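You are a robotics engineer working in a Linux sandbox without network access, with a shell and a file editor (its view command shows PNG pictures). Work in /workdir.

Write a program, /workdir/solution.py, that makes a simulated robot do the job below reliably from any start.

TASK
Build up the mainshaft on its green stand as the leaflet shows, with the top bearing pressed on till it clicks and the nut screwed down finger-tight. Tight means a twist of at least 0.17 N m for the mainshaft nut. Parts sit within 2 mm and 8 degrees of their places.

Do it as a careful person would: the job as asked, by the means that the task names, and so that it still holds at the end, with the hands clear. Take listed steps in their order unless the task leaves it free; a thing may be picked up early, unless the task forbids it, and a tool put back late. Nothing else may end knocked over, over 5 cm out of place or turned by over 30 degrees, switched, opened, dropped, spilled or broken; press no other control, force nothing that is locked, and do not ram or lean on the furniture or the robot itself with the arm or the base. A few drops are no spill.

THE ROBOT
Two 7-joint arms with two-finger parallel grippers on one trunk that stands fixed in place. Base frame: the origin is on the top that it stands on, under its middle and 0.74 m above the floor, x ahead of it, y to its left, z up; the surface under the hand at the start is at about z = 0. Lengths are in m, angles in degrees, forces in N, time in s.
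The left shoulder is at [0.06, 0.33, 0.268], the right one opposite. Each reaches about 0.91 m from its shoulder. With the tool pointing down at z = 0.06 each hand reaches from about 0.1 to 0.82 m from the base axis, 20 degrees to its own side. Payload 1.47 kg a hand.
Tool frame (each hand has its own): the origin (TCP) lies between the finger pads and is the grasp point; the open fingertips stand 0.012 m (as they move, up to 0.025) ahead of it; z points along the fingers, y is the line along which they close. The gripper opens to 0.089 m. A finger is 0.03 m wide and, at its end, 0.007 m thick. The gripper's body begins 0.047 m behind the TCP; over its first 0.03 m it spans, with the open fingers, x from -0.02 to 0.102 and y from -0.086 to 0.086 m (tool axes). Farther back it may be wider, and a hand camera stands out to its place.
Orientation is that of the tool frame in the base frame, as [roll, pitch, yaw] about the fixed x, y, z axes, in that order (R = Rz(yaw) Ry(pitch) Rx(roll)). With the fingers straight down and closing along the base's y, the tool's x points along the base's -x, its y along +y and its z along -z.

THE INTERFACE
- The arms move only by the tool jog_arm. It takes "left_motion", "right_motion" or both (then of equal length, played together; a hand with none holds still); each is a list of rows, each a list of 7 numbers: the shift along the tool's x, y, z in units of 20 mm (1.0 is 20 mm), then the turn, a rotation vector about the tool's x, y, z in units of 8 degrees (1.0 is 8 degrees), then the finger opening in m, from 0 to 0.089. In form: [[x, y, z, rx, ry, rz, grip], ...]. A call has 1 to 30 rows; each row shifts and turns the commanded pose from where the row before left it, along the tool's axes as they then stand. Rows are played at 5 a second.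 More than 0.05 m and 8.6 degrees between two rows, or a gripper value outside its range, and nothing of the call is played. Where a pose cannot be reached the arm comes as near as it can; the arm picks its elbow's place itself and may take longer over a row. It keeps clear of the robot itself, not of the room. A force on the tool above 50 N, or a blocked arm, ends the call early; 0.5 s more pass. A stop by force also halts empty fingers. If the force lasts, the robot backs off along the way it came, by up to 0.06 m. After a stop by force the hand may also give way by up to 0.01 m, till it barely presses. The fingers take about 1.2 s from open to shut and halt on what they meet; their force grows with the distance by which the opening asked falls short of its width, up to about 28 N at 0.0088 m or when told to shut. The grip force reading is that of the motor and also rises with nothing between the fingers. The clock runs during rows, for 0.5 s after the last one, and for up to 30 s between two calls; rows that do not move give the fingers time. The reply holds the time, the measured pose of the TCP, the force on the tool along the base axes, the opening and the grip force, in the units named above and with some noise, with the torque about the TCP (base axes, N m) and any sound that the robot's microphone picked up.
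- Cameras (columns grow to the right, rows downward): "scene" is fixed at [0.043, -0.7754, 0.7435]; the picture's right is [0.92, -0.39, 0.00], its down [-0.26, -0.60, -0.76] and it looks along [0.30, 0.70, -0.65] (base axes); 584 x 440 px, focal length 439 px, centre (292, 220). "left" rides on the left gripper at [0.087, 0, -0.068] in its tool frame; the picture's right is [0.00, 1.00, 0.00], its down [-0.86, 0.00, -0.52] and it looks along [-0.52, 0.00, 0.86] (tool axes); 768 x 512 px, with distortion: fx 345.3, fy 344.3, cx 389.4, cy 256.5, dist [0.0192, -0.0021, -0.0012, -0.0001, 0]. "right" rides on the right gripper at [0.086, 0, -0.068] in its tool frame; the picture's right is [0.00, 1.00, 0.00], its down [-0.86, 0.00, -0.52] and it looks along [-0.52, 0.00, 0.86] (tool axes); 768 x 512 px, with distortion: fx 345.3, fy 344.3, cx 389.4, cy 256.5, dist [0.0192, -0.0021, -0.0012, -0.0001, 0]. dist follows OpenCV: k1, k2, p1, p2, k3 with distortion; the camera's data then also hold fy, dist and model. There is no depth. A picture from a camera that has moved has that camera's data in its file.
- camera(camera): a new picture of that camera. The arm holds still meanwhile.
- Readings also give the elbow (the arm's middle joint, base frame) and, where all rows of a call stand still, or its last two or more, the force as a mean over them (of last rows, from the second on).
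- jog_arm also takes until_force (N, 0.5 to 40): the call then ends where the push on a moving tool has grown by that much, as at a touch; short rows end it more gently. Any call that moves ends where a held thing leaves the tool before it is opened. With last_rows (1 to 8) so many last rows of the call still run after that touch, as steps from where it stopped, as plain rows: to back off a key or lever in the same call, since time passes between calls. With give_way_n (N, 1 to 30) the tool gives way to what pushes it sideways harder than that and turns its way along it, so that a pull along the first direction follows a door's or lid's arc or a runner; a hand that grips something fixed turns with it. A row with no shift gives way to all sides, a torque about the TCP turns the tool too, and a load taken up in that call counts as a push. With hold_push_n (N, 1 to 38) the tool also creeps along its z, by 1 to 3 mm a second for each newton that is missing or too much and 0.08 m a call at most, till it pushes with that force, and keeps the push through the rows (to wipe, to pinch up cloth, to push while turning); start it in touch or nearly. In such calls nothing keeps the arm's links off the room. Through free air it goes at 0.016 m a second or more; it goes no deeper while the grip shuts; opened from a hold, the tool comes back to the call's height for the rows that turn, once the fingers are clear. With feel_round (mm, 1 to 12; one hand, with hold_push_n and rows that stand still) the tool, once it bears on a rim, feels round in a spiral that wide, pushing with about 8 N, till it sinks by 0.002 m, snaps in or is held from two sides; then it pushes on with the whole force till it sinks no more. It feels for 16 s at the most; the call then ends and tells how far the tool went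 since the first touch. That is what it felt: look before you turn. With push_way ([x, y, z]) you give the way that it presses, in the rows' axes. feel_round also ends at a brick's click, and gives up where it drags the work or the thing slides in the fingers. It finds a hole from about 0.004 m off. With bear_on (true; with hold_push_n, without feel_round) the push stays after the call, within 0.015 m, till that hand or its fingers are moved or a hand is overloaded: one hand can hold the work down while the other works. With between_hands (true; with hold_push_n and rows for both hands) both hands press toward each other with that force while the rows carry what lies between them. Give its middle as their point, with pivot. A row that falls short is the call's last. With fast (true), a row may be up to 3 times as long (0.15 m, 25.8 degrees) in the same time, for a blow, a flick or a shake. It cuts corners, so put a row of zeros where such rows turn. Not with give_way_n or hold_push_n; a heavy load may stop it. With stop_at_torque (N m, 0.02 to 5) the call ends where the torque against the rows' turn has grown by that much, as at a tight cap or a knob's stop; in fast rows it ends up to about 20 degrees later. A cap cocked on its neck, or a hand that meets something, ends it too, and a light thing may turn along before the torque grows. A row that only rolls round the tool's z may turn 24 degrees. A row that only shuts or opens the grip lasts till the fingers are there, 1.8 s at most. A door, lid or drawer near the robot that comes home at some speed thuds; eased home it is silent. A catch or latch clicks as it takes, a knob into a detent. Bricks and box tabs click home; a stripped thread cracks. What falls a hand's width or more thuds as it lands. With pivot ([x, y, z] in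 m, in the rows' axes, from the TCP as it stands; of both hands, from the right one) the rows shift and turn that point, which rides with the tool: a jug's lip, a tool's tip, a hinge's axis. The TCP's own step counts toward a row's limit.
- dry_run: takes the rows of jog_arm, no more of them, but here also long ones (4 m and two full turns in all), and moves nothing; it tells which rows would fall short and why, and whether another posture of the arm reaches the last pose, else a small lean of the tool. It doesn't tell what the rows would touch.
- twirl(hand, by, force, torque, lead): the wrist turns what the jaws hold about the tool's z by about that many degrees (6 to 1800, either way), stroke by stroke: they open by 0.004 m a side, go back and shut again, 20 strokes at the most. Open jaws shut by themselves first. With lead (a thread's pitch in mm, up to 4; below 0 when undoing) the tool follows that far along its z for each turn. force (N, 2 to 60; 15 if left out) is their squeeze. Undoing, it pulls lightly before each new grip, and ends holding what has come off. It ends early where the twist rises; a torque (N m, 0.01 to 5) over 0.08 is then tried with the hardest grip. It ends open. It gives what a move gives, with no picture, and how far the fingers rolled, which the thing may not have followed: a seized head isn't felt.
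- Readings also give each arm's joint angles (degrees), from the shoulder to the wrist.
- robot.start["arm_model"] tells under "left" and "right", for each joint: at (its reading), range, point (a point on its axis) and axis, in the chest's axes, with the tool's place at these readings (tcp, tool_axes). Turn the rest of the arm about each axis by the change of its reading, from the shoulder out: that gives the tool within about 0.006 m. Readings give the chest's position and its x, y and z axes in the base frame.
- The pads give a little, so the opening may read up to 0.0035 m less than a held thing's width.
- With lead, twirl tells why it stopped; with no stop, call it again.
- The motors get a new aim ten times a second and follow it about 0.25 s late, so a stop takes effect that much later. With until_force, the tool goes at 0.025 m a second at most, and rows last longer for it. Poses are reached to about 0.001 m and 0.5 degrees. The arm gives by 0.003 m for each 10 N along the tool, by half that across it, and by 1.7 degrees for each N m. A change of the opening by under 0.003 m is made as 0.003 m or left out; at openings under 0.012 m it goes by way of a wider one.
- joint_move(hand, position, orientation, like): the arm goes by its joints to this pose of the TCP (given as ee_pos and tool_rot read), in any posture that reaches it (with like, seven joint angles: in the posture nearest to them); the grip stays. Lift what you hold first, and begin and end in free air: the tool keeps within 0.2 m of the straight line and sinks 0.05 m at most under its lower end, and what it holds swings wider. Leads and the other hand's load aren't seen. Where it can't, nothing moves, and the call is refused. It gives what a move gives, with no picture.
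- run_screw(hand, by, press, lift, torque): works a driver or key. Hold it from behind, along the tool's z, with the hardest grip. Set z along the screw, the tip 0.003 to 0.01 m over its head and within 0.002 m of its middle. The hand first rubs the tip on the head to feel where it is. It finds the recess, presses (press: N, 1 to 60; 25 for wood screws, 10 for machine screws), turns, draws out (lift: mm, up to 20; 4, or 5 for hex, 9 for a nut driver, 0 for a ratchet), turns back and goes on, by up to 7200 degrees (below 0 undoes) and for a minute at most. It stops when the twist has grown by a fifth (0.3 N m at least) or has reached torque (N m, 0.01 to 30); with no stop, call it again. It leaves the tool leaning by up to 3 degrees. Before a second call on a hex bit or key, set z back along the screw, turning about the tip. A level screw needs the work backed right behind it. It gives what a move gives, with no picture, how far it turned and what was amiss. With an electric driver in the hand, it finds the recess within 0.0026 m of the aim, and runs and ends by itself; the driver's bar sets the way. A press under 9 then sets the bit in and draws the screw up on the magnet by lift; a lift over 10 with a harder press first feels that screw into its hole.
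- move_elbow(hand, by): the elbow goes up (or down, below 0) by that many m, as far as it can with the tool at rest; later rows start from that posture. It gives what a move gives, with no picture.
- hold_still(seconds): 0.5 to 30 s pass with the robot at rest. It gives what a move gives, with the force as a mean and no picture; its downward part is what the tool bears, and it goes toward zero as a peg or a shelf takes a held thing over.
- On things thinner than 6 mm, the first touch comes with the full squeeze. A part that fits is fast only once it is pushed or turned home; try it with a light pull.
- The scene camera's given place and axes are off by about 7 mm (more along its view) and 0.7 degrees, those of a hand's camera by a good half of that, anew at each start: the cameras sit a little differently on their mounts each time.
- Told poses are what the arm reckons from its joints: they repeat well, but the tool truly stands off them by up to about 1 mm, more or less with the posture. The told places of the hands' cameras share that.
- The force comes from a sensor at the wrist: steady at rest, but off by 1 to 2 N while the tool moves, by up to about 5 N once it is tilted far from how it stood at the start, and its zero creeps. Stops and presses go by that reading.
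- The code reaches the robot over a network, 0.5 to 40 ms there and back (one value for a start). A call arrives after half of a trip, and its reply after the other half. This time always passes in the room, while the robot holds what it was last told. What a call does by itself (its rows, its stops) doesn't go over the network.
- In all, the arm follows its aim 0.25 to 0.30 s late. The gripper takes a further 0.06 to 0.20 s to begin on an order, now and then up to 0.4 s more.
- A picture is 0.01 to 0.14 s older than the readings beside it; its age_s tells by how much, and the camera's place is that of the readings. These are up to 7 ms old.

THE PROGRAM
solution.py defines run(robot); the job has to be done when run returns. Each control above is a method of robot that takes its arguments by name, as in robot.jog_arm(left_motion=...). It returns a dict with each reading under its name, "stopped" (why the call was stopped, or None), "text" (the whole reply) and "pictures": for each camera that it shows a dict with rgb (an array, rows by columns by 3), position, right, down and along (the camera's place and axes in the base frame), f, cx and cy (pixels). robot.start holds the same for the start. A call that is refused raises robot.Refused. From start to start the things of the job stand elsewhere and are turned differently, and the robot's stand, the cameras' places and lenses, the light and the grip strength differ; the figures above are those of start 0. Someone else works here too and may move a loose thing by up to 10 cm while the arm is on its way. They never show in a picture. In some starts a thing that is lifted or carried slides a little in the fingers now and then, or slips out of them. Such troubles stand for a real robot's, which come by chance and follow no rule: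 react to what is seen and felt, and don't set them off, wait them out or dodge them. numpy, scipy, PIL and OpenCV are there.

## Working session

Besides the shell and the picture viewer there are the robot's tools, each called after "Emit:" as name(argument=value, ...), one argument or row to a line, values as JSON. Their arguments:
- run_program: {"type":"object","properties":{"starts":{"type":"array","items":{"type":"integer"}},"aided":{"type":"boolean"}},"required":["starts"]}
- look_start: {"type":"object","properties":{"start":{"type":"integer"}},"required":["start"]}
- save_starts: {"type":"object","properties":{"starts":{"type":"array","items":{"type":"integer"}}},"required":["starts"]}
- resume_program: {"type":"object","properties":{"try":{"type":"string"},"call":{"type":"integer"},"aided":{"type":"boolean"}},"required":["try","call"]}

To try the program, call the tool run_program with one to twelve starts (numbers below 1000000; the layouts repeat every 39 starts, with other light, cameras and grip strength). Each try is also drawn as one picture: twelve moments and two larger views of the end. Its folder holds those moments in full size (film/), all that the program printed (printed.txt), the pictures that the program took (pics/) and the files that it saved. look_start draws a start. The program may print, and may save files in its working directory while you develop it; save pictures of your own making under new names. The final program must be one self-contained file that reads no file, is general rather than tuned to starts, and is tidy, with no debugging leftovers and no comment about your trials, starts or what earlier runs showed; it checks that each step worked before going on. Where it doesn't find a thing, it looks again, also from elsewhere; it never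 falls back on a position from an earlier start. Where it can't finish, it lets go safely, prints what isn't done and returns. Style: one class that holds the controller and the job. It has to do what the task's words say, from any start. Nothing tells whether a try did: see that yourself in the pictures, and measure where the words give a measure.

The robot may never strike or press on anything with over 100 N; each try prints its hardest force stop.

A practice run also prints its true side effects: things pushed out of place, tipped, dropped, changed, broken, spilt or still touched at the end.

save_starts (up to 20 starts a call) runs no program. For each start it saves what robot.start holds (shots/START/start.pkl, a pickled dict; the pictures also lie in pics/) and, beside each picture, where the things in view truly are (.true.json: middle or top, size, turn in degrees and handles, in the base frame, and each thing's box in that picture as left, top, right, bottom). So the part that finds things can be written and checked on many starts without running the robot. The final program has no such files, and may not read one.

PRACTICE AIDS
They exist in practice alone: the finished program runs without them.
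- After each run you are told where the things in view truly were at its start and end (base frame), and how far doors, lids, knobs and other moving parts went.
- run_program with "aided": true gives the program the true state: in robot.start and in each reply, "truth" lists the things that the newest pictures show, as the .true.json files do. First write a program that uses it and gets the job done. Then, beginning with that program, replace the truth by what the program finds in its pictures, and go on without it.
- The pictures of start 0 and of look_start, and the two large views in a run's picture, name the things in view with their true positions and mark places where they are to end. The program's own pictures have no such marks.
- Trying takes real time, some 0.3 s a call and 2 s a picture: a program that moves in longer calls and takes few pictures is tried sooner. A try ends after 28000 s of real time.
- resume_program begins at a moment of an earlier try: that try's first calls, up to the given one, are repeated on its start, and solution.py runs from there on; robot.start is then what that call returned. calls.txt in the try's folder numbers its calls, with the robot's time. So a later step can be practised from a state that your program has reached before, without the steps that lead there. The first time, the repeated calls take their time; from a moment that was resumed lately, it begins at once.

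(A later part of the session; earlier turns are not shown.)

```bash
cd /workdir; cat src/c3_fit* src/c4_find*
```

```text
    # --------------------------------------------------------- fitting part shapes

    @staticmethod
    def edge_field(rgb, blur=0.6, faint=0.018):
        """Where an image has edges, and their direction as the cosine and sine of twice the angle."""
        smooth = cv2.GaussianBlur(rgb.astype(np.float32), (0, 0), blur)
        grey = smooth.mean(axis=2)
        dx, dy = (cv2.Scharr(1.8 * smooth - 0.8 * grey[..., None], -1, x, 1 - x, scale=1 / 32) for x in (1, 0))
        xx, yy, xy = ((a * b).mean(axis=2) for a, b in ((dx, dx), (dy, dy), (dx, dy)))
        strongest = cv2.dilate(xx + yy, np.ones((2 * round(blur) + 1,) * 2))
        least = (faint * (grey + 10)) ** 2 / (blur + 0.4) + 2 * np.percentile((xx + yy)[::2, ::2], 35)
        return (np.dstack([xx - yy, 2 * xy]) / (strongest + least)[..., None]).astype(np.float32)

    def patch(self, view, point, radius):
        """The edges of a picture round a point: sharp, a little blurred, and much blurred."""
        scale = view.focal[0] / max((point - view.eye) @ view.axes[2], 0.04)
        middle, size = self.project(view, point), np.array(view.rgb.shape[1::-1])
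        low = np.clip(middle - 1.4 * radius * scale, 0, size - 8).astype(int)
        high = np.clip(middle + 1.4 * radius * scale, low + 8, size).astype(int)
        rgb = view.rgb[low[1]:high[1], low[0]:high[0]]
        sharp, smooth = self.edge_field(rgb), self.edge_field(rgb, 0.4 + 0.0007 * scale)
        return Record(view=view, corner=low, scale=scale,
                      fields=(1.5 * cv2.GaussianBlur(sharp, (0, 0), 0.5), 1.15 * smooth,
                              0.5 * smooth + cv2.GaussianBlur(smooth, (0, 0), 0.001 * scale)))

    @staticmethod
    def outline(kind, eye, lying):
        """Points, directions and weights of the edges that show from the eye, from the part's middle."""
        rings, circles = (np.array(table, float) for table in SHAPES[kind])
        if lying:
            circles = np.array([(radius, height, 1) for radius in rings[0, :2] for height in rings[0, 2:]])
        eye = eye * 1000 + (0, 0, rings[:, 3].max() / 2)
        around = np.tile(np.radians(np.arange(5, 360, 10)), len(circles))
        radius, height, weight = circles.repeat(36, axis=0).T
        facing = np.where((kind == "nut") & (radius > 10), (around // (np.pi / 3) + 0.5) * np.pi / 3, around)
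        radius = radius / np.cos(around - facing)
        points = np.c_[radius * np.cos(around), radius * np.sin(around), height]
        ways = np.c_[-np.sin(facing), np.cos(facing), 0 * facing]
        _, wall, bottom, top = rings[0]
        aside = np.hypot(*eye[:2])
        sides = np.arctan2(eye[1], eye[0]) + np.arccos(min(wall / aside, 1)) * np.array([-1, 1])
        if kind == "nut":
            sides, wall = np.radians(np.arange(0, 360, 60)), wall / np.cos(np.pi / 6)
        lines = [(wall * np.cos(side), wall * np.sin(side), z)
                 for side in sides for z in np.linspace(bottom, top, 9)[1::2]]
        points, ways = np.vstack([points, lines]), np.vstack([ways, np.tile(UP, (len(lines), 1))])
        facing = abs(eye[2]) / np.linalg.norm(eye)
        weight = np.r_[weight * min(0.2 + 2.5 * facing, 1),
                       np.full(len(lines), (top - bottom) / 10 * np.sqrt(1 - facing ** 2))]
        rays = (eye - points) / np.linalg.norm(eye - points, axis=1, keepdims=True)
        ahead = points[:, None] + rays[:, None] * np.array([-1.5, 1, 2, 3, 5, 7, 10, 13, 17, 21, 25, 30])[:, None]
        out, up = np.hypot(ahead[..., :1], ahead[..., 1:2]), ahead[..., 2:]
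        solid = ((out > rings[:, 0] + 0.2) & (out < rings[:, 1] - 0.2)
                 & (up > rings[:, 2]) & (up < rings[:, 3])).any(axis=2)
        free, weight = ~solid[:, 1:].any(axis=1), weight * np.where(solid[:, 0] & (kind in BLACK), 0.4, 1)
        return (points[free] - (0, 0, rings[:, 3].max() / 2)) / 1000, ways[free], weight[free]

    @staticmethod
    def axes_of(part):
        return np.c_[part.mark, np.cross(part.axis, part.mark), part.axis]

    def agreement(self, part, patches, steps, level):
        """How well the pictures' edges follow the part's after each small shift and turn of the part.

        Also gives the quadratic form that tells how far a step moves the edges.
        """
        axes = self.axes_of(part)
        total, weights, form = np.zeros(len(steps)), 0.0, np.zeros((6, 6))
        for patch in patches:
            view = patch.view
            points, ways, weight = self.outline(part.kind, (view.eye - part.centre) @ axes, self.lies(part))
            arms, ways = points @ axes.T, ways @ axes.T
            shown = self.shows(view, part.centre + arms)
            arms, ways, weight = arms[shown], ways[shown], weight[shown]
            pixels = self.project(view, part.centre + arms + 1e-4 * np.eye(4, 3, -1)[:, None])
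            slope = (pixels[1:] - pixels[0]).transpose(1, 2, 0) / 1e-4
            x, y = self.unit(np.einsum("nij,nj->ni", slope, ways)).T
            slope = np.concatenate([slope, np.cross(arms[:, None], slope)], axis=2)
            moved = (steps @ slope.reshape(-1, 6).T).reshape(len(steps), -1, 2) + (pixels[0] - patch.corner)
            wanted = weight[:, None] * np.c_[y * y - x * x, -2 * x * y]
            total += self.sample(patch.fields[level], moved).reshape(len(steps), -1) @ wanted.ravel()
            across = (slope[:, 0] * y[:, None] - slope[:, 1] * x[:, None]) / patch.scale
            form, weights = form + across.T @ (across * weight[:, None]), weights + weight.sum()
        return total / max(weights, 25), form / max(weights, 25)

    def fit(self, part, patches, spread, frame=np.eye(3), rounds=9, tries=200):
        """The part, shifted and turned till its edges lie on those of the pictures, with their agreement.

        The spread tells how far off it may be along the frame's axes (m) and about them (radians).
        """
        part = Record(**vars(part))
        basis = np.kron(np.eye(2), frame.T) * np.array(spread)[:, None]
        gone, steps = np.zeros(6), self.random.standard_normal((3 * tries, 6))
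        for size in 0.0007 * 0.7 ** np.arange(rounds):
            level = 2 if size > 0.0004 else int(size > 0.0002 or part.kind == "hub")
            steps[0] = 0
            scores, form = self.agreement(part, patches, steps @ basis, level)
            order = np.argsort(0.004 * ((gone + steps) ** 2).sum(axis=1) - scores)
            step, part.score = steps[order[0]], scores[order[0]]
            gone, turn = gone + step, Rotation.from_rotvec((step @ basis)[3:]).as_matrix()
            part.centre, part.axis, part.mark = part.centre + (step @ basis)[:3], turn @ part.axis, turn @ part.mark
            scatter = np.linalg.cholesky(np.linalg.inv(3 * np.eye(6) + basis @ form @ basis.T / size ** 2))
            parents = steps[order[self.random.exponential(tries / 40, tries).astype(int) % tries]]
            steps = parents - step + self.random.standard_normal((tries, 6)) @ scatter.T * 0.7
        return part

    def best_patches(self, views, point, radius, most):
        """Patches of the pictures that show the place round a point best."""
        ring = point + radius * 0.6 * np.array([(0, 0, 0), (1, 0, 0), (0, 1, 0), (-1, 0, 0), (0, -1, 0)])
        worth = np.array([self.shows(view, ring).mean() ** 3 * self.unit(view.eye - point)[2] ** 2
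                          / np.linalg.norm(view.eye - point) for view in views])
        return [self.patch(views[i], point, radius) for i in np.argsort(-worth)[:most] if worth[i] > 0.3 * worth.max()]

    # ------------------------------------------------------------- finding things

    def mosaic(self, views, points, measure):
        """What the measure gives for the pictures as they lie on a grid, averaged; and how well each cell is seen."""
        total, weights = 0.0, 0.0
        for view in views:
            flat, seen = self.from_above(view, view.rgb, points)
            weight = seen * np.maximum(self.unit(view.eye - points)[..., 2] - 0.55, 0) ** 2
            if weight.any():
                total, weights = total + weight * measure(view, flat, seen), weights + weight
        return total / (weights + np.full(points.shape[:2], 0.01)), weights

    def find_boards(self):
        def wood(view, flat, _):
            return np.linalg.norm(self.tint(view, cv2.blur(flat, (2, 2)))[..., :2] - WOOD, axis=2) < 0.13

        points = self.bench_grid(0.002, BOARD)
        mask = cv2.morphologyEx((self.mosaic(self.views, points, wood)[0] > 0.5).astype(np.uint8),
                                cv2.MORPH_OPEN, np.ones((7, 7)))
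        self.boards = []
        for outline in cv2.findContours(mask, cv2.RETR_EXTERNAL, cv2.CHAIN_APPROX_SIMPLE)[0]:
            (column, row), sides, angle = cv2.minAreaRect(outline)
            if min(sides) > 80:
                self.boards.append(Record(centre=points[0, 0, :2] + 0.002 * np.array([row, column]), yaw=-angle,
                                          half=0.001 * (np.array(sides[::-1]) + 1)))

    def round_places(self, points):
        """The places on the grid round which the pictures show circular edges, and how clearly; the best first."""
        x, y = np.meshgrid(*[np.arange(-16.0, 17)] * 2)
        square = np.maximum(x * x + y * y, 1)
        rings = [np.exp(-(np.sqrt(square) - radius) ** 2) for radius in np.arange(4, 16, 1.25)]

        def roundness(view, flat, seen):
            field = self.edge_field(flat, faint=0.06) * seen[..., None]
            along, across = cv2.split(field)
            answers = [cv2.filter2D(along, -1, ring * (x * x - y * y) / square / ring.sum())
                       + cv2.filter2D(across, -1, ring * 2 * x * y / square / ring.sum()) for ring in rings]
            return cv2.dilate(np.linalg.norm(np.maximum(answers, 0), axis=0), np.ones((3, 3)))

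        return self.peaks(points, cv2.GaussianBlur(self.mosaic(self.views, points, roundness)[0], (0, 0), 1.5))

    def changed_places(self):
        """The places where something shows that was not there at the first look, and how clearly; the best first."""
        def detail(_, flat, seen):
            shade, seen = np.log(flat.mean(axis=2, dtype=np.float32) + 12), seen.astype(np.float32)
            around = cv2.GaussianBlur(shade * seen, (0, 0), 7) / (cv2.GaussianBlur(seen, (0, 0), 7) + 1e-4)
            return cv2.GaussianBlur(shade, (0, 0), 1) - around

        if self.first_look is None:
            return []
        points, window = self.bench_grid(0.002, 0), np.ones((3, 3))
        points[..., 2] = self.ground_height(points, 0)
        before, seen_before = self.mosaic(self.first_look.views, points, detail)
        now, seen = self.mosaic(self.views, points, detail)
        change = np.maximum(np.maximum(now - cv2.dilate(before, window), cv2.erode(before, window) - now), 0)
        change = 10 * np.minimum(cv2.GaussianBlur(change * (np.minimum(seen, seen_before) > 0.02), (0, 0), 4),
                                 cv2.GaussianBlur(np.abs(now), (0, 0), 4))
        return self.peaks(points, change * np.where(self.astray(points), 0.2, 1))

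    def peaks(self, points, votes):
        """The places off the shaft at which the votes peak, with these votes; the best first."""
        peaks = ((votes == cv2.dilate(votes, np.ones((11, 11)))) & (votes > 0.15)
                 & (np.linalg.norm(points[..., :2] - self.stand, axis=-1) > 0.036))
        return sorted(zip(points[peaks], votes[peaks]), key=lambda pair: -pair[1])

    def astray(self, points):
        """Which of the points lie on the leaflet or by the bench's other work."""
        ahead, aside = points[..., 0] - self.stand[0], np.abs(points[..., 1] - self.stand[1])
        return (aside > 0.46) | ((ahead > 0.21) & (aside < 0.25))

    def miscolour(self, part, patches):
        """How far the colour of the part's top is from that of its kind; a glint may have paled it."""
        radius, height, red, blue, darkest, brightest = FACES[part.kind]
        around = np.radians(np.arange(0, 360, 15))[:, None]
        ring = (part.centre + (height / 1000 - KINDS[part.kind].height / 2) * part.axis
                + radius / 1000 * (np.cos(around) * part.mark + np.sin(around) * np.cross(part.axis, part.mark)))
        if self.lies(part):
            ring, darkest, brightest = part.centre + 0.2 * (ring - ring.mean(axis=0)), -3, 1
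        tints = np.array([np.median(self.tint(p.view, self.sample(p.view.rgb, self.project(p.view, ring))), axis=0)
                          for p in patches])
        paled = np.linspace(0, 1.15, 24)
        allowed = self.lies(part) | (paled >= np.interp(tints[:, 2:], (-0.1, 0.5), (0.65, 0)))
        off = np.linalg.norm(tints[:, None, :2] - paled[:, None] * (red, blue), axis=2) + 9 * ~allowed
        glint = 0.7 if len(patches) < 3 else 0
        return (max(np.median(off.min(axis=1)) - 0.08, 0) + 0.5 * max(darkest - np.median(tints[:, 2]), 0)
                + 0.5 * max(tints[:, 2].min() - brightest - glint, 0))

    @staticmethod
    def lowest(part):
        """The height of the part's lowest point."""
        kind = KINDS[part.kind]
        return part.centre[2] - (kind.height * abs(part.axis[2]) + kind.width * np.hypot(*part.axis[:2])) / 2

    def judged(self, part, patches):
        """The part with its score lessened where its colour or its height over the ground is amiss."""
        lowest = self.lowest(part)
        support = self.ground_height(part.centre[None])[0] + PEDESTAL * self.thin(part)
        afloat = max(lowest - support - 0.004, -0.005 - lowest, 0)
        part.raw = part.score, self.miscolour(part, patches), afloat  # DEBUG
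        part.score = part.score - 40 * afloat - self.miscolour(part, patches)
        return part

    def guesses(self, views, place, kinds):
        """The likeliest fits of parts of these kinds that stand or lean at the place."""
        patches = self.best_patches(views, place, 0.042, 5)
        ground, found = self.ground_height(place[None])[0], []
        for name in kinds if patches else ():
            kind = KINDS[name]
            middle = np.r_[place[:2], ground + kind.height / 2 + 0.007 * (kind.height < 0.008)]
            part = Record(kind=name, centre=middle, axis=UP, mark=AHEAD)
            part = self.fit(part, patches[:3], (0.003, 0.003, 0.002, 0.12, 0.12, 0.3), rounds=4, tries=120)
            found.append(self.judged(part, patches))
        return [self.refit(part, patches, ((0.002, 0.1), (0.003, 0.25)))
                for part in sorted(found, key=lambda part: -part.score)[:4] if part.score > 0.2]

    def fallen_guesses(self, views, place, kinds):
        """The likeliest fits of parts of these kinds that lean or lie on their side at the place."""
        patches, found = self.best_patches(views, np.r_[place[:2], place[2] + 0.015], 0.042, 5), []
        for name in kinds if len(patches) > 1 else ():
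            for lean, doubt, step in ((20, 0.15, 60), (45, 0.15, 45), (90, 0.03, 30))[:2 + (name not in TOPPLING)]:
                starts = []
                for yaw in range(0, 360, step):
                    level = self.turn(UP, yaw)
                    part = Record(kind=name, centre=place, axis=self.turn(level[:, 1], lean) @ UP, mark=level[:, 1])
                    part.centre = place + (place[2] - self.lowest(part)) * UP
                    spread = (0.007, 0.007, 0.001 + doubt / 50, 0.4 if lean == 90 else 0.2, doubt, 0.2)
                    starts.append(self.fit(part, patches[:3], spread, level, rounds=4, tries=300))
                starts.sort(key=lambda part: -part.score)
                found += [self.refit(part, patches, ((0.003, 0.1),)) for part in starts[:len(starts) // 4]]
        return found

    def refit(self, part, patches, doubts):
        """The best of several fits, one for each doubt about the part's place (m) and lean (radians)."""
        fits = [self.fit(part, patches, (shift, shift, shift, lean, lean, 0.25), self.axes_of(part))
                for shift, lean in doubts]
        return max((self.judged(fit, patches) for fit in fits), key=lambda fit: fit.score)

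    def fixture(self, part):
        """How well a fit is explained by what was there at the first look: a pedestal, or the same edges."""
        if self.first_look is None:
            return 0.0
        for old in self.first_look.parts:
            if np.linalg.norm((old.centre - part.centre)[:2]) < 0.008:
                return 0.25 * (old.kind != part.kind and self.thin(old))
        patches = self.best_patches(self.first_look.views, part.centre, 0.042, 4)
        return np.clip(self.agreement(part, patches, np.zeros((1, 6)), 1)[0][0], 0, 0.35)

    def merit(self, part, votes):
        """How likely a fit is a real part: less so astray, on a fixture, in an odd pose, or where none was."""
        refuted = sum(kind == part.kind and np.linalg.norm(place - part.centre) < 0.02 for kind, place in self.refuted)
        odd = ((part.kind in UPTURNED.values()) + int(0.2 < abs(part.axis[2]) < 0.87)
               + int(self.lies(part) and self.thin(part)))
        return (part.score + 0.5 * min(votes, 0.7) - 0.25 * self.astray(part.centre) - self.fixture(part)
                - 0.15 * odd - 0.15 * refuted)

    def find_parts(self):
        """Finds the parts that are still needed in the pictures of the bench."""
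        most = len(self.needed) + 8
        searches = [(self.guesses, self.round_places(self.bench_grid(0.002, 0.022))[:most])] * 3
        searches.append((self.fallen_guesses, self.changed_places()[:most]))
        guesses, self.parts = [], []
        for turn, (guess, places) in enumerate(searches):
            sure = [part for part in self.parts if part.score > 0.62 - 0.12 * (part.kind == "hub")]
            kinds = [name for name in dict.fromkeys(self.needed) if self.lacks(name, sure)]
            likely = [part for part in self.parts if part.score > 0.55]
            kinds += [UPTURNED[name] for name in UPTURNED if turn >= 2 and self.lacks(name, likely)]
            for place, votes in places:
                if self.stands_apart(place, sure):
                    guesses += [(self.merit(part, votes), part) for part in guess(self.views, place, kinds)
                                if part.score > 0.2]
            self.parts = []
            for merit, part in sorted(guesses, key=lambda pair: -pair[0]):
                if (merit > 0.45 and self.stands_apart(part.centre, self.parts)
                        and self.lacks(self.upright(part.kind), self.parts)):
                    self.parts.append(part)
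        self.dbg = guesses  # DEBUG
        for part in self.parts:
            self.set_level(part)
        if self.first_look is None:
            self.first_look = Record(views=self.views, parts=[Record(**vars(part)) for part in self.parts])

    @staticmethod
    def upright(name):
        return name.split()[0]

    def lacks(self, name, parts):
        """Whether more parts of this kind are needed than these."""
        return sum(self.upright(part.kind) == name for part in parts) < self.needed.count(name)

    @staticmethod
    def lies(part):
        """Whether the part lies on its side."""
        return abs(part.axis[2]) < 0.5

    @staticmethod
    def thin(part):
        return KINDS[part.kind].height < 0.008

    @staticmethod
    def stands_apart(place, parts):
        return all(np.linalg.norm((place - part.centre)[:2]) > KINDS[part.kind].width / 2 + 0.005 for part in parts)

    def set_level(self, part, eye=None):
        """Takes a part that hardly leans as level, and any part as resting on the ground or pedestal just under it."""
        if self.angle(part.axis, UP) < 7:
            part.axis, part.mark = UP, self.unit(part.mark * (1, 1, 0))
        ground = self.ground_height(part.centre[None])[0]
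        errors = np.array([0, ground, BOARD + PEDESTAL * self.thin(part)]) - self.lowest(part)
        error, ray = errors[np.argmin(np.abs(errors))], UP if eye is None else eye - part.centre
        if abs(error) < 0.0035 or errors[0] > 0:
            part.centre = part.centre + error * ray / ray[2]

    def find_clutter(self):
        """Marks what else stands on the bench, and the bare places on which a part can be put down."""
        def strange(view, flat, _):
            tint = self.tint(view, flat)
            rough = cv2.blur(np.abs(tint[..., 2] - cv2.blur(tint[..., 2], (3, 3))), (3, 3))
            return (np.linalg.norm(tint[..., :2] - on_board[..., None] * WOOD, axis=2) > 0.12) | (rough > 0.06)

        points = self.bench_grid(0.004, 0.012)
        on_board = self.ground_height(points) > 0
        odd, weights = self.mosaic(self.views, points, strange)
        known = np.minimum(self.room_distance(points), self.post_distance(points, self.part_posts()))
        edges = cv2.morphologyEx(on_board.astype(np.uint8), cv2.MORPH_GRADIENT, np.ones((9, 9))) > 0
        on_plate = (np.abs(points[..., :2] - self.stand) < 0.06).all(axis=-1)
        other = ndimage.binary_opening((odd > 0.6) & (known > 0.015) & ~edges & ~on_plate, np.ones((2, 2)))
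        spots = points[::2, ::2][other[::2, ::2]]
        self.clutter = np.c_[spots[:, :2], np.tile((0.005, 0.085), (len(spots), 1))]
        room = 0.004 * ndimage.distance_transform_edt(np.pad((odd < 0.4) & (weights > 0.05) & ~edges & ~on_plate, 1))
        self.bare = points[::6, ::6][room[1:-1:6, 1:-1:6] > 0.042]
        self.dbg = odd, other, room[1:-1, 1:-1] > 0.042  # DEBUG

    def locate_shaft(self, hand, views):
        """Finds the shaft's tip as this arm reckons it, in its pictures from all sides."""
        tip = Record(kind="tip", centre=np.r_[self.stand, SHAFT_TOP - 0.01], axis=UP, mark=AHEAD)
        patches = [self.patch(Record(**{**vars(view), "blockers": NOTHING}), tip.centre, 0.035) for view in views]
        fits = [self.fit(tip, patches, (0.006, 0.006, 0.0007, 1e-4, 1e-4, 1e-4), tries=300) for _ in range(4)]
        tip = max(fits, key=lambda fit: fit.score)
        print("tip", hand, (tip.centre * 1000).round(1), [round(f.score, 2) for f in fits])  # DEBUG
        if tip.score < 0.33:
            self.arms[hand].grey = None
            raise RuntimeError("the shaft's tip was not found")
        self.arms[hand].shaft = self.arms[hand].tip = self.stand = tip.centre[:2]
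        self.arms[hand].over_shaft = True

    def survey(self):
        """Looks the bench over with both hands; a hand that does so for the first time also checks its camera."""
        if self.stand is None:
            self.find_stand()
        height, self.views = self.random.uniform(0.24, 0.3) if self.views else 0.3, []
        cells = self.bench_grid(0.03, 0.015)[2:-1, 1:-1].reshape(-1, 3)
        for hand, arm in sorted(self.arms.items(), key=lambda item: self.parked(item[0])):
            self.park(HANDS[hand == "left"])
            circle = self.circle_shaft(hand) if arm.grey is None else []
            views = circle + self.look_over(hand, cells[cells[:, 1] * arm.side < 0.04], height, 8)
            if arm.grey is None and len(views) > 2:
                self.calibrate(hand, views, len(circle))
                if circle:
                    self.locate_shaft(hand, circle)
            self.views += views if arm.grey is not None else []
        self.look_closer()
        self.study()
        self.surveyed = True

    def look_closer(self):
        """Takes more pictures of those changed places that only one or two pictures show."""
        for hand in sorted(HANDS, key=self.parked):
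            places = [place for place, _ in self.changed_places()[:len(self.needed) + 6]
                      if len(self.best_patches(self.views, place, 0.042, 3)) < 3]
            if places and self.arms[hand].grey is not None:
                self.park(HANDS[hand == "left"])
                self.views += self.look_over(hand, np.array(places), 0.25, 4, 0.015)

    def study(self):
        self.find_boards()
        self.find_parts()
        self.find_clutter()

    def sight(self, hand, part, doubts):
        """Takes a close picture of a part and sets its pose right; a view along its axis doesn't tell its lean."""
        patch = self.patch(self.picture(hand), part.centre, 0.055)
        lean = 0.01 if abs(self.unit(patch.view.eye - part.centre) @ part.axis) > 0.92 else 0.3
        fit = self.refit(part, [patch], [(doubt, min(60 * doubt, lean)) for doubt in doubts])
        self.report_fit("sight", fit, patch)  # DEBUG
        if fit.score < 0.42 - 0.08 * (part.kind == "hub" or self.lies(part)):
            self.refuted.append((part.kind, part.centre))
            raise RuntimeError(f"the {KINDS[part.kind].name} is not where it was seen")
        self.set_level(fit, patch.view.eye)
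        vars(part).update(vars(fit))

    def measure_held(self, hand):
        """Finds how the held part sits between the fingers; it has slid only where that fits clearly better."""
        held, (place, axes) = self.arms[hand].held, self.pose(hand)
        part = Record(kind=held.kind, centre=place + axes @ held.centre, axis=axes @ held.axis, mark=axes @ held.mark)
        view = self.picture(hand)
        view.blockers = NOTHING
        patches = [self.patch(view, part.centre, 0.045)]
        near, *far = [self.fit(part, patches, (shift, 0.0004, shift, 0.008, lean, 0.02), axes)
                      for shift, lean in ((0.001, 0.03), (0.003, 0.1), (0.006, 0.2), (0.006, 0.2), (0.008, 0.4))]
        ray = self.unit(near.centre - view.eye)
        near.centre = near.centre + 0.5 * ray * (ray @ (part.centre - near.centre))
        fit = max([near] + far, key=lambda fit: fit.score + 0.06 * (fit is near))
        self.report_fit("held" + " FAR" * (fit is not near), fit, patches[0])  # DEBUG
        if fit.score < 0.3:
            raise RuntimeError(f"the {KINDS[held.kind].name} does not sit well in the fingers")
        held.centre, held.mark = axes.T @ (fit.centre - place) * (1, 0, 1), axes.T @ fit.mark
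        held.axis = self.unit(axes.T @ fit.axis * (1, abs(axes[:, 1] @ fit.axis) > 0.06, 1))

    def shaft_views(self):
        """Two pictures of the shaft from different sides."""
        hand = min((hand for hand in HANDS if self.arms[hand].over_shaft), key=self.parked)
        arm, views = self.arms[hand], []
        self.park(HANDS[hand == "left"])
        wrist = np.clip(self.joints(hand)[6], -150, 150) + self.random.uniform(-10, 10)
        for angle in wrist - np.sign(wrist) * np.array([0, 130, 65]):
            if len(views) < 2 and self.travel(hand, np.r_[arm.watch[:6], angle]):
                views.append(self.picture(hand))
        if not views:
            raise RuntimeError("the shaft cannot be looked at")
        heights = np.arange(0.06, SHAFT_TOP - 0.005, 0.004)
        for view in views:
            view.blockers = np.array([(*arm.tip, z) for z in heights]), np.where(heights < SPLINE_TOP, 0.012, 0.0075)
        return views

    def find_on_shaft(self, name, seat):
        """The part of this kind as it is seen on the shaft, at its seat or stuck above it."""
        kind, views, fits = KINDS[name], self.shaft_views(), []
        tip = self.arms[views[0].hand].tip
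        play = SHAPES[name][0][0][0] / 1000 - 0.012
        starts = [(seat, 0.0006, 0.03)] + [(z, 0.001, 0.06) for z in np.arange(seat + 0.004, SHAFT_TOP + 0.004, 0.007)]
        starts += [(seat + rise, play / 2, 0.25) for rise in np.arange(0.003, 0.032, 0.002) if play > 0.002]
        for underside, shift, lean in starts:
            part = Record(kind=name, centre=np.r_[tip, underside + kind.height / 2], axis=UP, mark=AHEAD)
            patches = [self.patch(view, part.centre, 0.045) for view in views]
            spread = (shift, shift, 0.003, lean, lean, 0.3)
            fit = self.fit(part, patches, spread, rounds=7, tries=100 + round(600 * lean))
            fit.score -= self.miscolour(fit, patches) + 100 * max(seat + kind.height / 2 - 0.003 - fit.centre[2], 0)
            fit.aside = fit.centre[:2] - tip
            fits.append(fit)
        self.dbg = fits  # DEBUG
        best = max(fits, key=lambda fit: fit.score + 0.04 * (fit is fits[0]))
        for view in views: self.report_fit("on shaft %.1f %.1f/%.2f" % (1000 * (best.centre[2] - kind.height / 2 - seat), 1000 * np.linalg.norm(best.aside), fits[0].score), best, self.patch(view, best.centre, 0.04))  # DEBUG
        return best

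    def sits(self, part, height):
        """Whether a part on the shaft is level and centred, with its underside no higher than this.

        The edges of black parts show less clearly, so that more is allowed for them.
        """
        errors = (part.centre[2] - KINDS[part.kind].height / 2 - height, np.linalg.norm(part.aside),
                  self.angle(part.axis, UP))
        return (np.divide(errors, (0.0028, 0.0025, 7)) < (1.7 if part.kind in BLACK else 1)).all()
```

```bash
cd /workdir; cat src/d_grasp*
```

```text
    # ------------------------------------------------------------ choosing grasps

    def ground_height(self, points, margin=0.004):
        """Height of the bench, of a board or of the stand's plate under these points or just beside them."""
        slabs = self.boards + ([Record(centre=self.stand, yaw=0.0, half=0.05)] if self.stand is not None else [])
        height = np.zeros(points.shape[:-1])
        for slab in slabs:
            local = (points[..., :2] - slab.centre) @ self.turn(UP, slab.yaw)[:2, :2]
            height[(np.abs(local) < slab.half + margin).all(axis=-1)] = BOARD + 0.001 * (slab.centre is self.stand)
        return height

    def grasp_pose(self, part, yaw, pitch, spare):
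        """The tool pose whose fingers close across the part, or None where the ground is in their way.

        Where a board's edge leaves too little room, they take it nearer to their lower corners.
        """
        kind = KINDS[part.kind]
        if self.lies(part):
            bearing = np.degrees(np.arctan2(part.axis[1], part.axis[0]))
            upright, period, point, most = np.eye(3), 180, part.centre - 0.008 * UP, 0.012
            cost = 0.8 if pitch < -30 else 2.5 - pitch / 50
        else:
            axis = part.axis * np.sign(part.axis[2])
            upright, point = self.swing(UP, axis), part.centre + (kind.hold - kind.height / 2) * axis
            flat = upright.T @ part.mark
            bearing, period = (np.degrees(np.arctan2(flat[1], flat[0])) + 90, 60) if part.kind == "nut" else (yaw, 1)
            most, cost = 0.6 * (kind.height - kind.hold) + 0.0003, abs(pitch) / 60
        yaw = bearing + period * round((yaw - bearing) / period)
        axes, reach, poses = upright @ self.down(yaw, pitch), self.tip_reach(kind.width), []
        tips = np.array([(x, side * (kind.width / 2 + y), reach) for x in np.linspace(-0.015, 0.015, 7)
                         for y in (0.002, 0.005 + spare / 2) for side in (-1, 1)]) @ axes.T
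        for shift, margin, gap, extra in ((np.clip(pitch * 0.0004, -0.007, 0.007), 0.004, 0.001, 0),
                                          (0.012 * np.sign(pitch), 0.001, 0.0003, 1.2 if self.thin(part) else 2)):
            place = point - axes @ (shift, 0, reach)
            lift = max(0.0, (self.ground_height(place + tips, margin) + gap - (place + tips)[:, 2]).max())
            if lift < most:
                poses.append(Record(place=place + lift * UP, axes=axes, yaw=yaw, pitch=pitch, spare=spare,
                                    cost=cost + extra + 250 * lift))
        return min(poses, key=lambda pose: pose.cost, default=None)

    def reach_plans(self, hand, poses, opening, part=None, swivels=(0,), wrists=(0,), back=0.08, ahead=0.003,
                    way=None):
        """Ways for this hand to come straight in to one of these poses, the best first."""
        if not poses:
            return []
        places, axes = np.array([p.place for p in poses]), np.array([p.axes for p in poses])
        ways = self.unit(UP - axes[:, :, 2]) if way is None else np.tile(way, (len(poses), 1))
        near, soft, own = np.full((3, len(poses)), 1.0)
        for distance in (0, 0.015, 0.04, back / 2, back) + (-ahead / 2, -ahead) * bool(ahead > 0.09):
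            balls, radii = self.hand_balls(hand, places + distance * ways, axes, opening, with_load=False)
            gaps = np.minimum(self.room_distance(balls), self.post_distance(balls, self.part_posts(part))) - radii
            bulk = radii > 0.01
            gaps[:, bulk] = np.minimum(gaps[:, bulk], balls[:, bulk, 2] - radii[bulk] - BOARD)
            if distance < 0 or (way is not None and part is not None):
                gaps[:, len(BODY_BALLS):] = 1
            near = np.minimum(near, gaps.min(axis=1))
            soft = np.minimum(soft, (self.post_distance(balls, self.clutter) - radii).min(axis=1))
            own = np.minimum(own, (self.body_distance(balls) - radii).min(axis=1))
        kept = np.flatnonzero(near > 0.002)
        if not len(kept):
            return []
        q, index = self.postures(hand, places[kept], axes[kept], swivels, wrists)
        index = kept[index]
        hover, gap = q, np.full(len(q), 1.0)
        for distance in np.linspace(-ahead, back, 4):
            if not len(q):
                return []
            hover, valid = self.solve(hand, places[index] + distance * ways[index], axes[index], hover, rounds=6)
            gap = np.minimum(gap, self.clearance(hand, hover, opening))
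            valid &= gap > 0.003
            q, hover, gap, index = q[valid], hover[valid], gap[valid], index[valid]
        plans = []
        for posture, above, room, i in zip(q, hover, gap, index):
            cost = (poses[i].cost + 2 * np.exp(-near[i] / 0.004) + 3 * np.exp(-room / 0.012)
                    + 60 * np.clip(0.01 - soft[i], 0, 0.03) + 150 * max(0.022 - own[i], 0) + max(posture[1], 0) / 100
                    + abs(posture[2]) / 80 + abs(posture[4]) / 200 + abs(posture[6]) / 1000
                    + np.maximum(np.abs(posture[[3, 4, 6]]) - (168, 100, 140), 0).sum() / 30)
            plans.append(Record(**{**vars(poses[i]), "cost": cost}, hand=hand, hover=above, way=ways[i], back=back,
                                opening=opening))
        return sorted(plans, key=lambda plan: plan.cost)

    def grasp_plans(self, part):
        """Ways to take a part, the best first; awkward ones are only sought where plain ones fail."""
        width = KINDS[part.kind].width
        pitches = (-50, -42, -58) if self.lies(part) else (0, 8, 15, -15, -28, -40, -55)
        awkward = (0, 15, -15) if self.lies(part) else (-48, -62, -70, 25, 35)
        self.free_ahead = part.centre[0] + width / 2 + 0.018
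        plans = []
        for some, swivels, wrists, spare, good in (
                (pitches[:1], (0,), (0,), 0.018, 0.6), (pitches[1:], (0,), (0, -70, 70), 0.018, 1.8),
                (pitches + awkward, (-30, 30, -60, 60), (0, -90, 90), 0.018, 2.8),
                (pitches + awkward, (0, -45, 45), (0,), 0.007, 0)):
            poses = [self.grasp_pose(part, yaw, pitch, spare) for yaw in range(0, 360, 15) for pitch in some]
            poses = list({(round(pose.yaw) % 360, pose.pitch): pose for pose in poses if pose}.values())
            for hand, arm in self.arms.items():
                if arm.grey is not None and np.linalg.norm((part.centre - arm.point[0])[:2]) < 0.8:
                    for plan in self.reach_plans(hand, poses, width + spare, part, swivels, wrists):
                        plan.cost += (0.3 * (plan.pitch != 0) + 0.5 * (not arm.over_shaft) + 1.0 * (spare < 0.01)
                                      + self.random.uniform(0, self.mishaps))
                        plans.append(plan)
            plans.sort(key=lambda plan: plan.cost)
            if plans and plans[0].cost < good:
                break
        return plans

    def level_poses(self, held, middle, yaws):
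        """Tool poses that hold the part level with its middle at this point."""
        poses = []
        for yaw in yaws:
            axes = self.swing(self.down(yaw) @ held.axis, UP) @ self.down(yaw)
            poses.append(Record(place=middle - axes @ held.centre, axes=axes, cost=0.0))
        return poses

    def shaft_plans(self, hand, held, low):
        """Ways to lower a held part onto the shaft, down to this height of its middle."""
        arm = self.arms[hand]
        poses = self.level_poses(held, np.r_[arm.shaft, SHAFT_TOP + 0.004], range(0, 360, 20))
        for swivels in ((0,), (-30, 30, -60, 60)):
            plans = self.reach_plans(hand, poses, 0.05, swivels=swivels, back=0.05, ahead=SHAFT_TOP - low, way=UP)
            if plans:
                break
        for plan in plans:
            plan.cost += max(abs(plan.hover[6]) - 60, 0) / 50 + np.abs(plan.hover - self.joints(hand)).max() / 300
        return sorted(plans, key=lambda plan: plan.cost)
```

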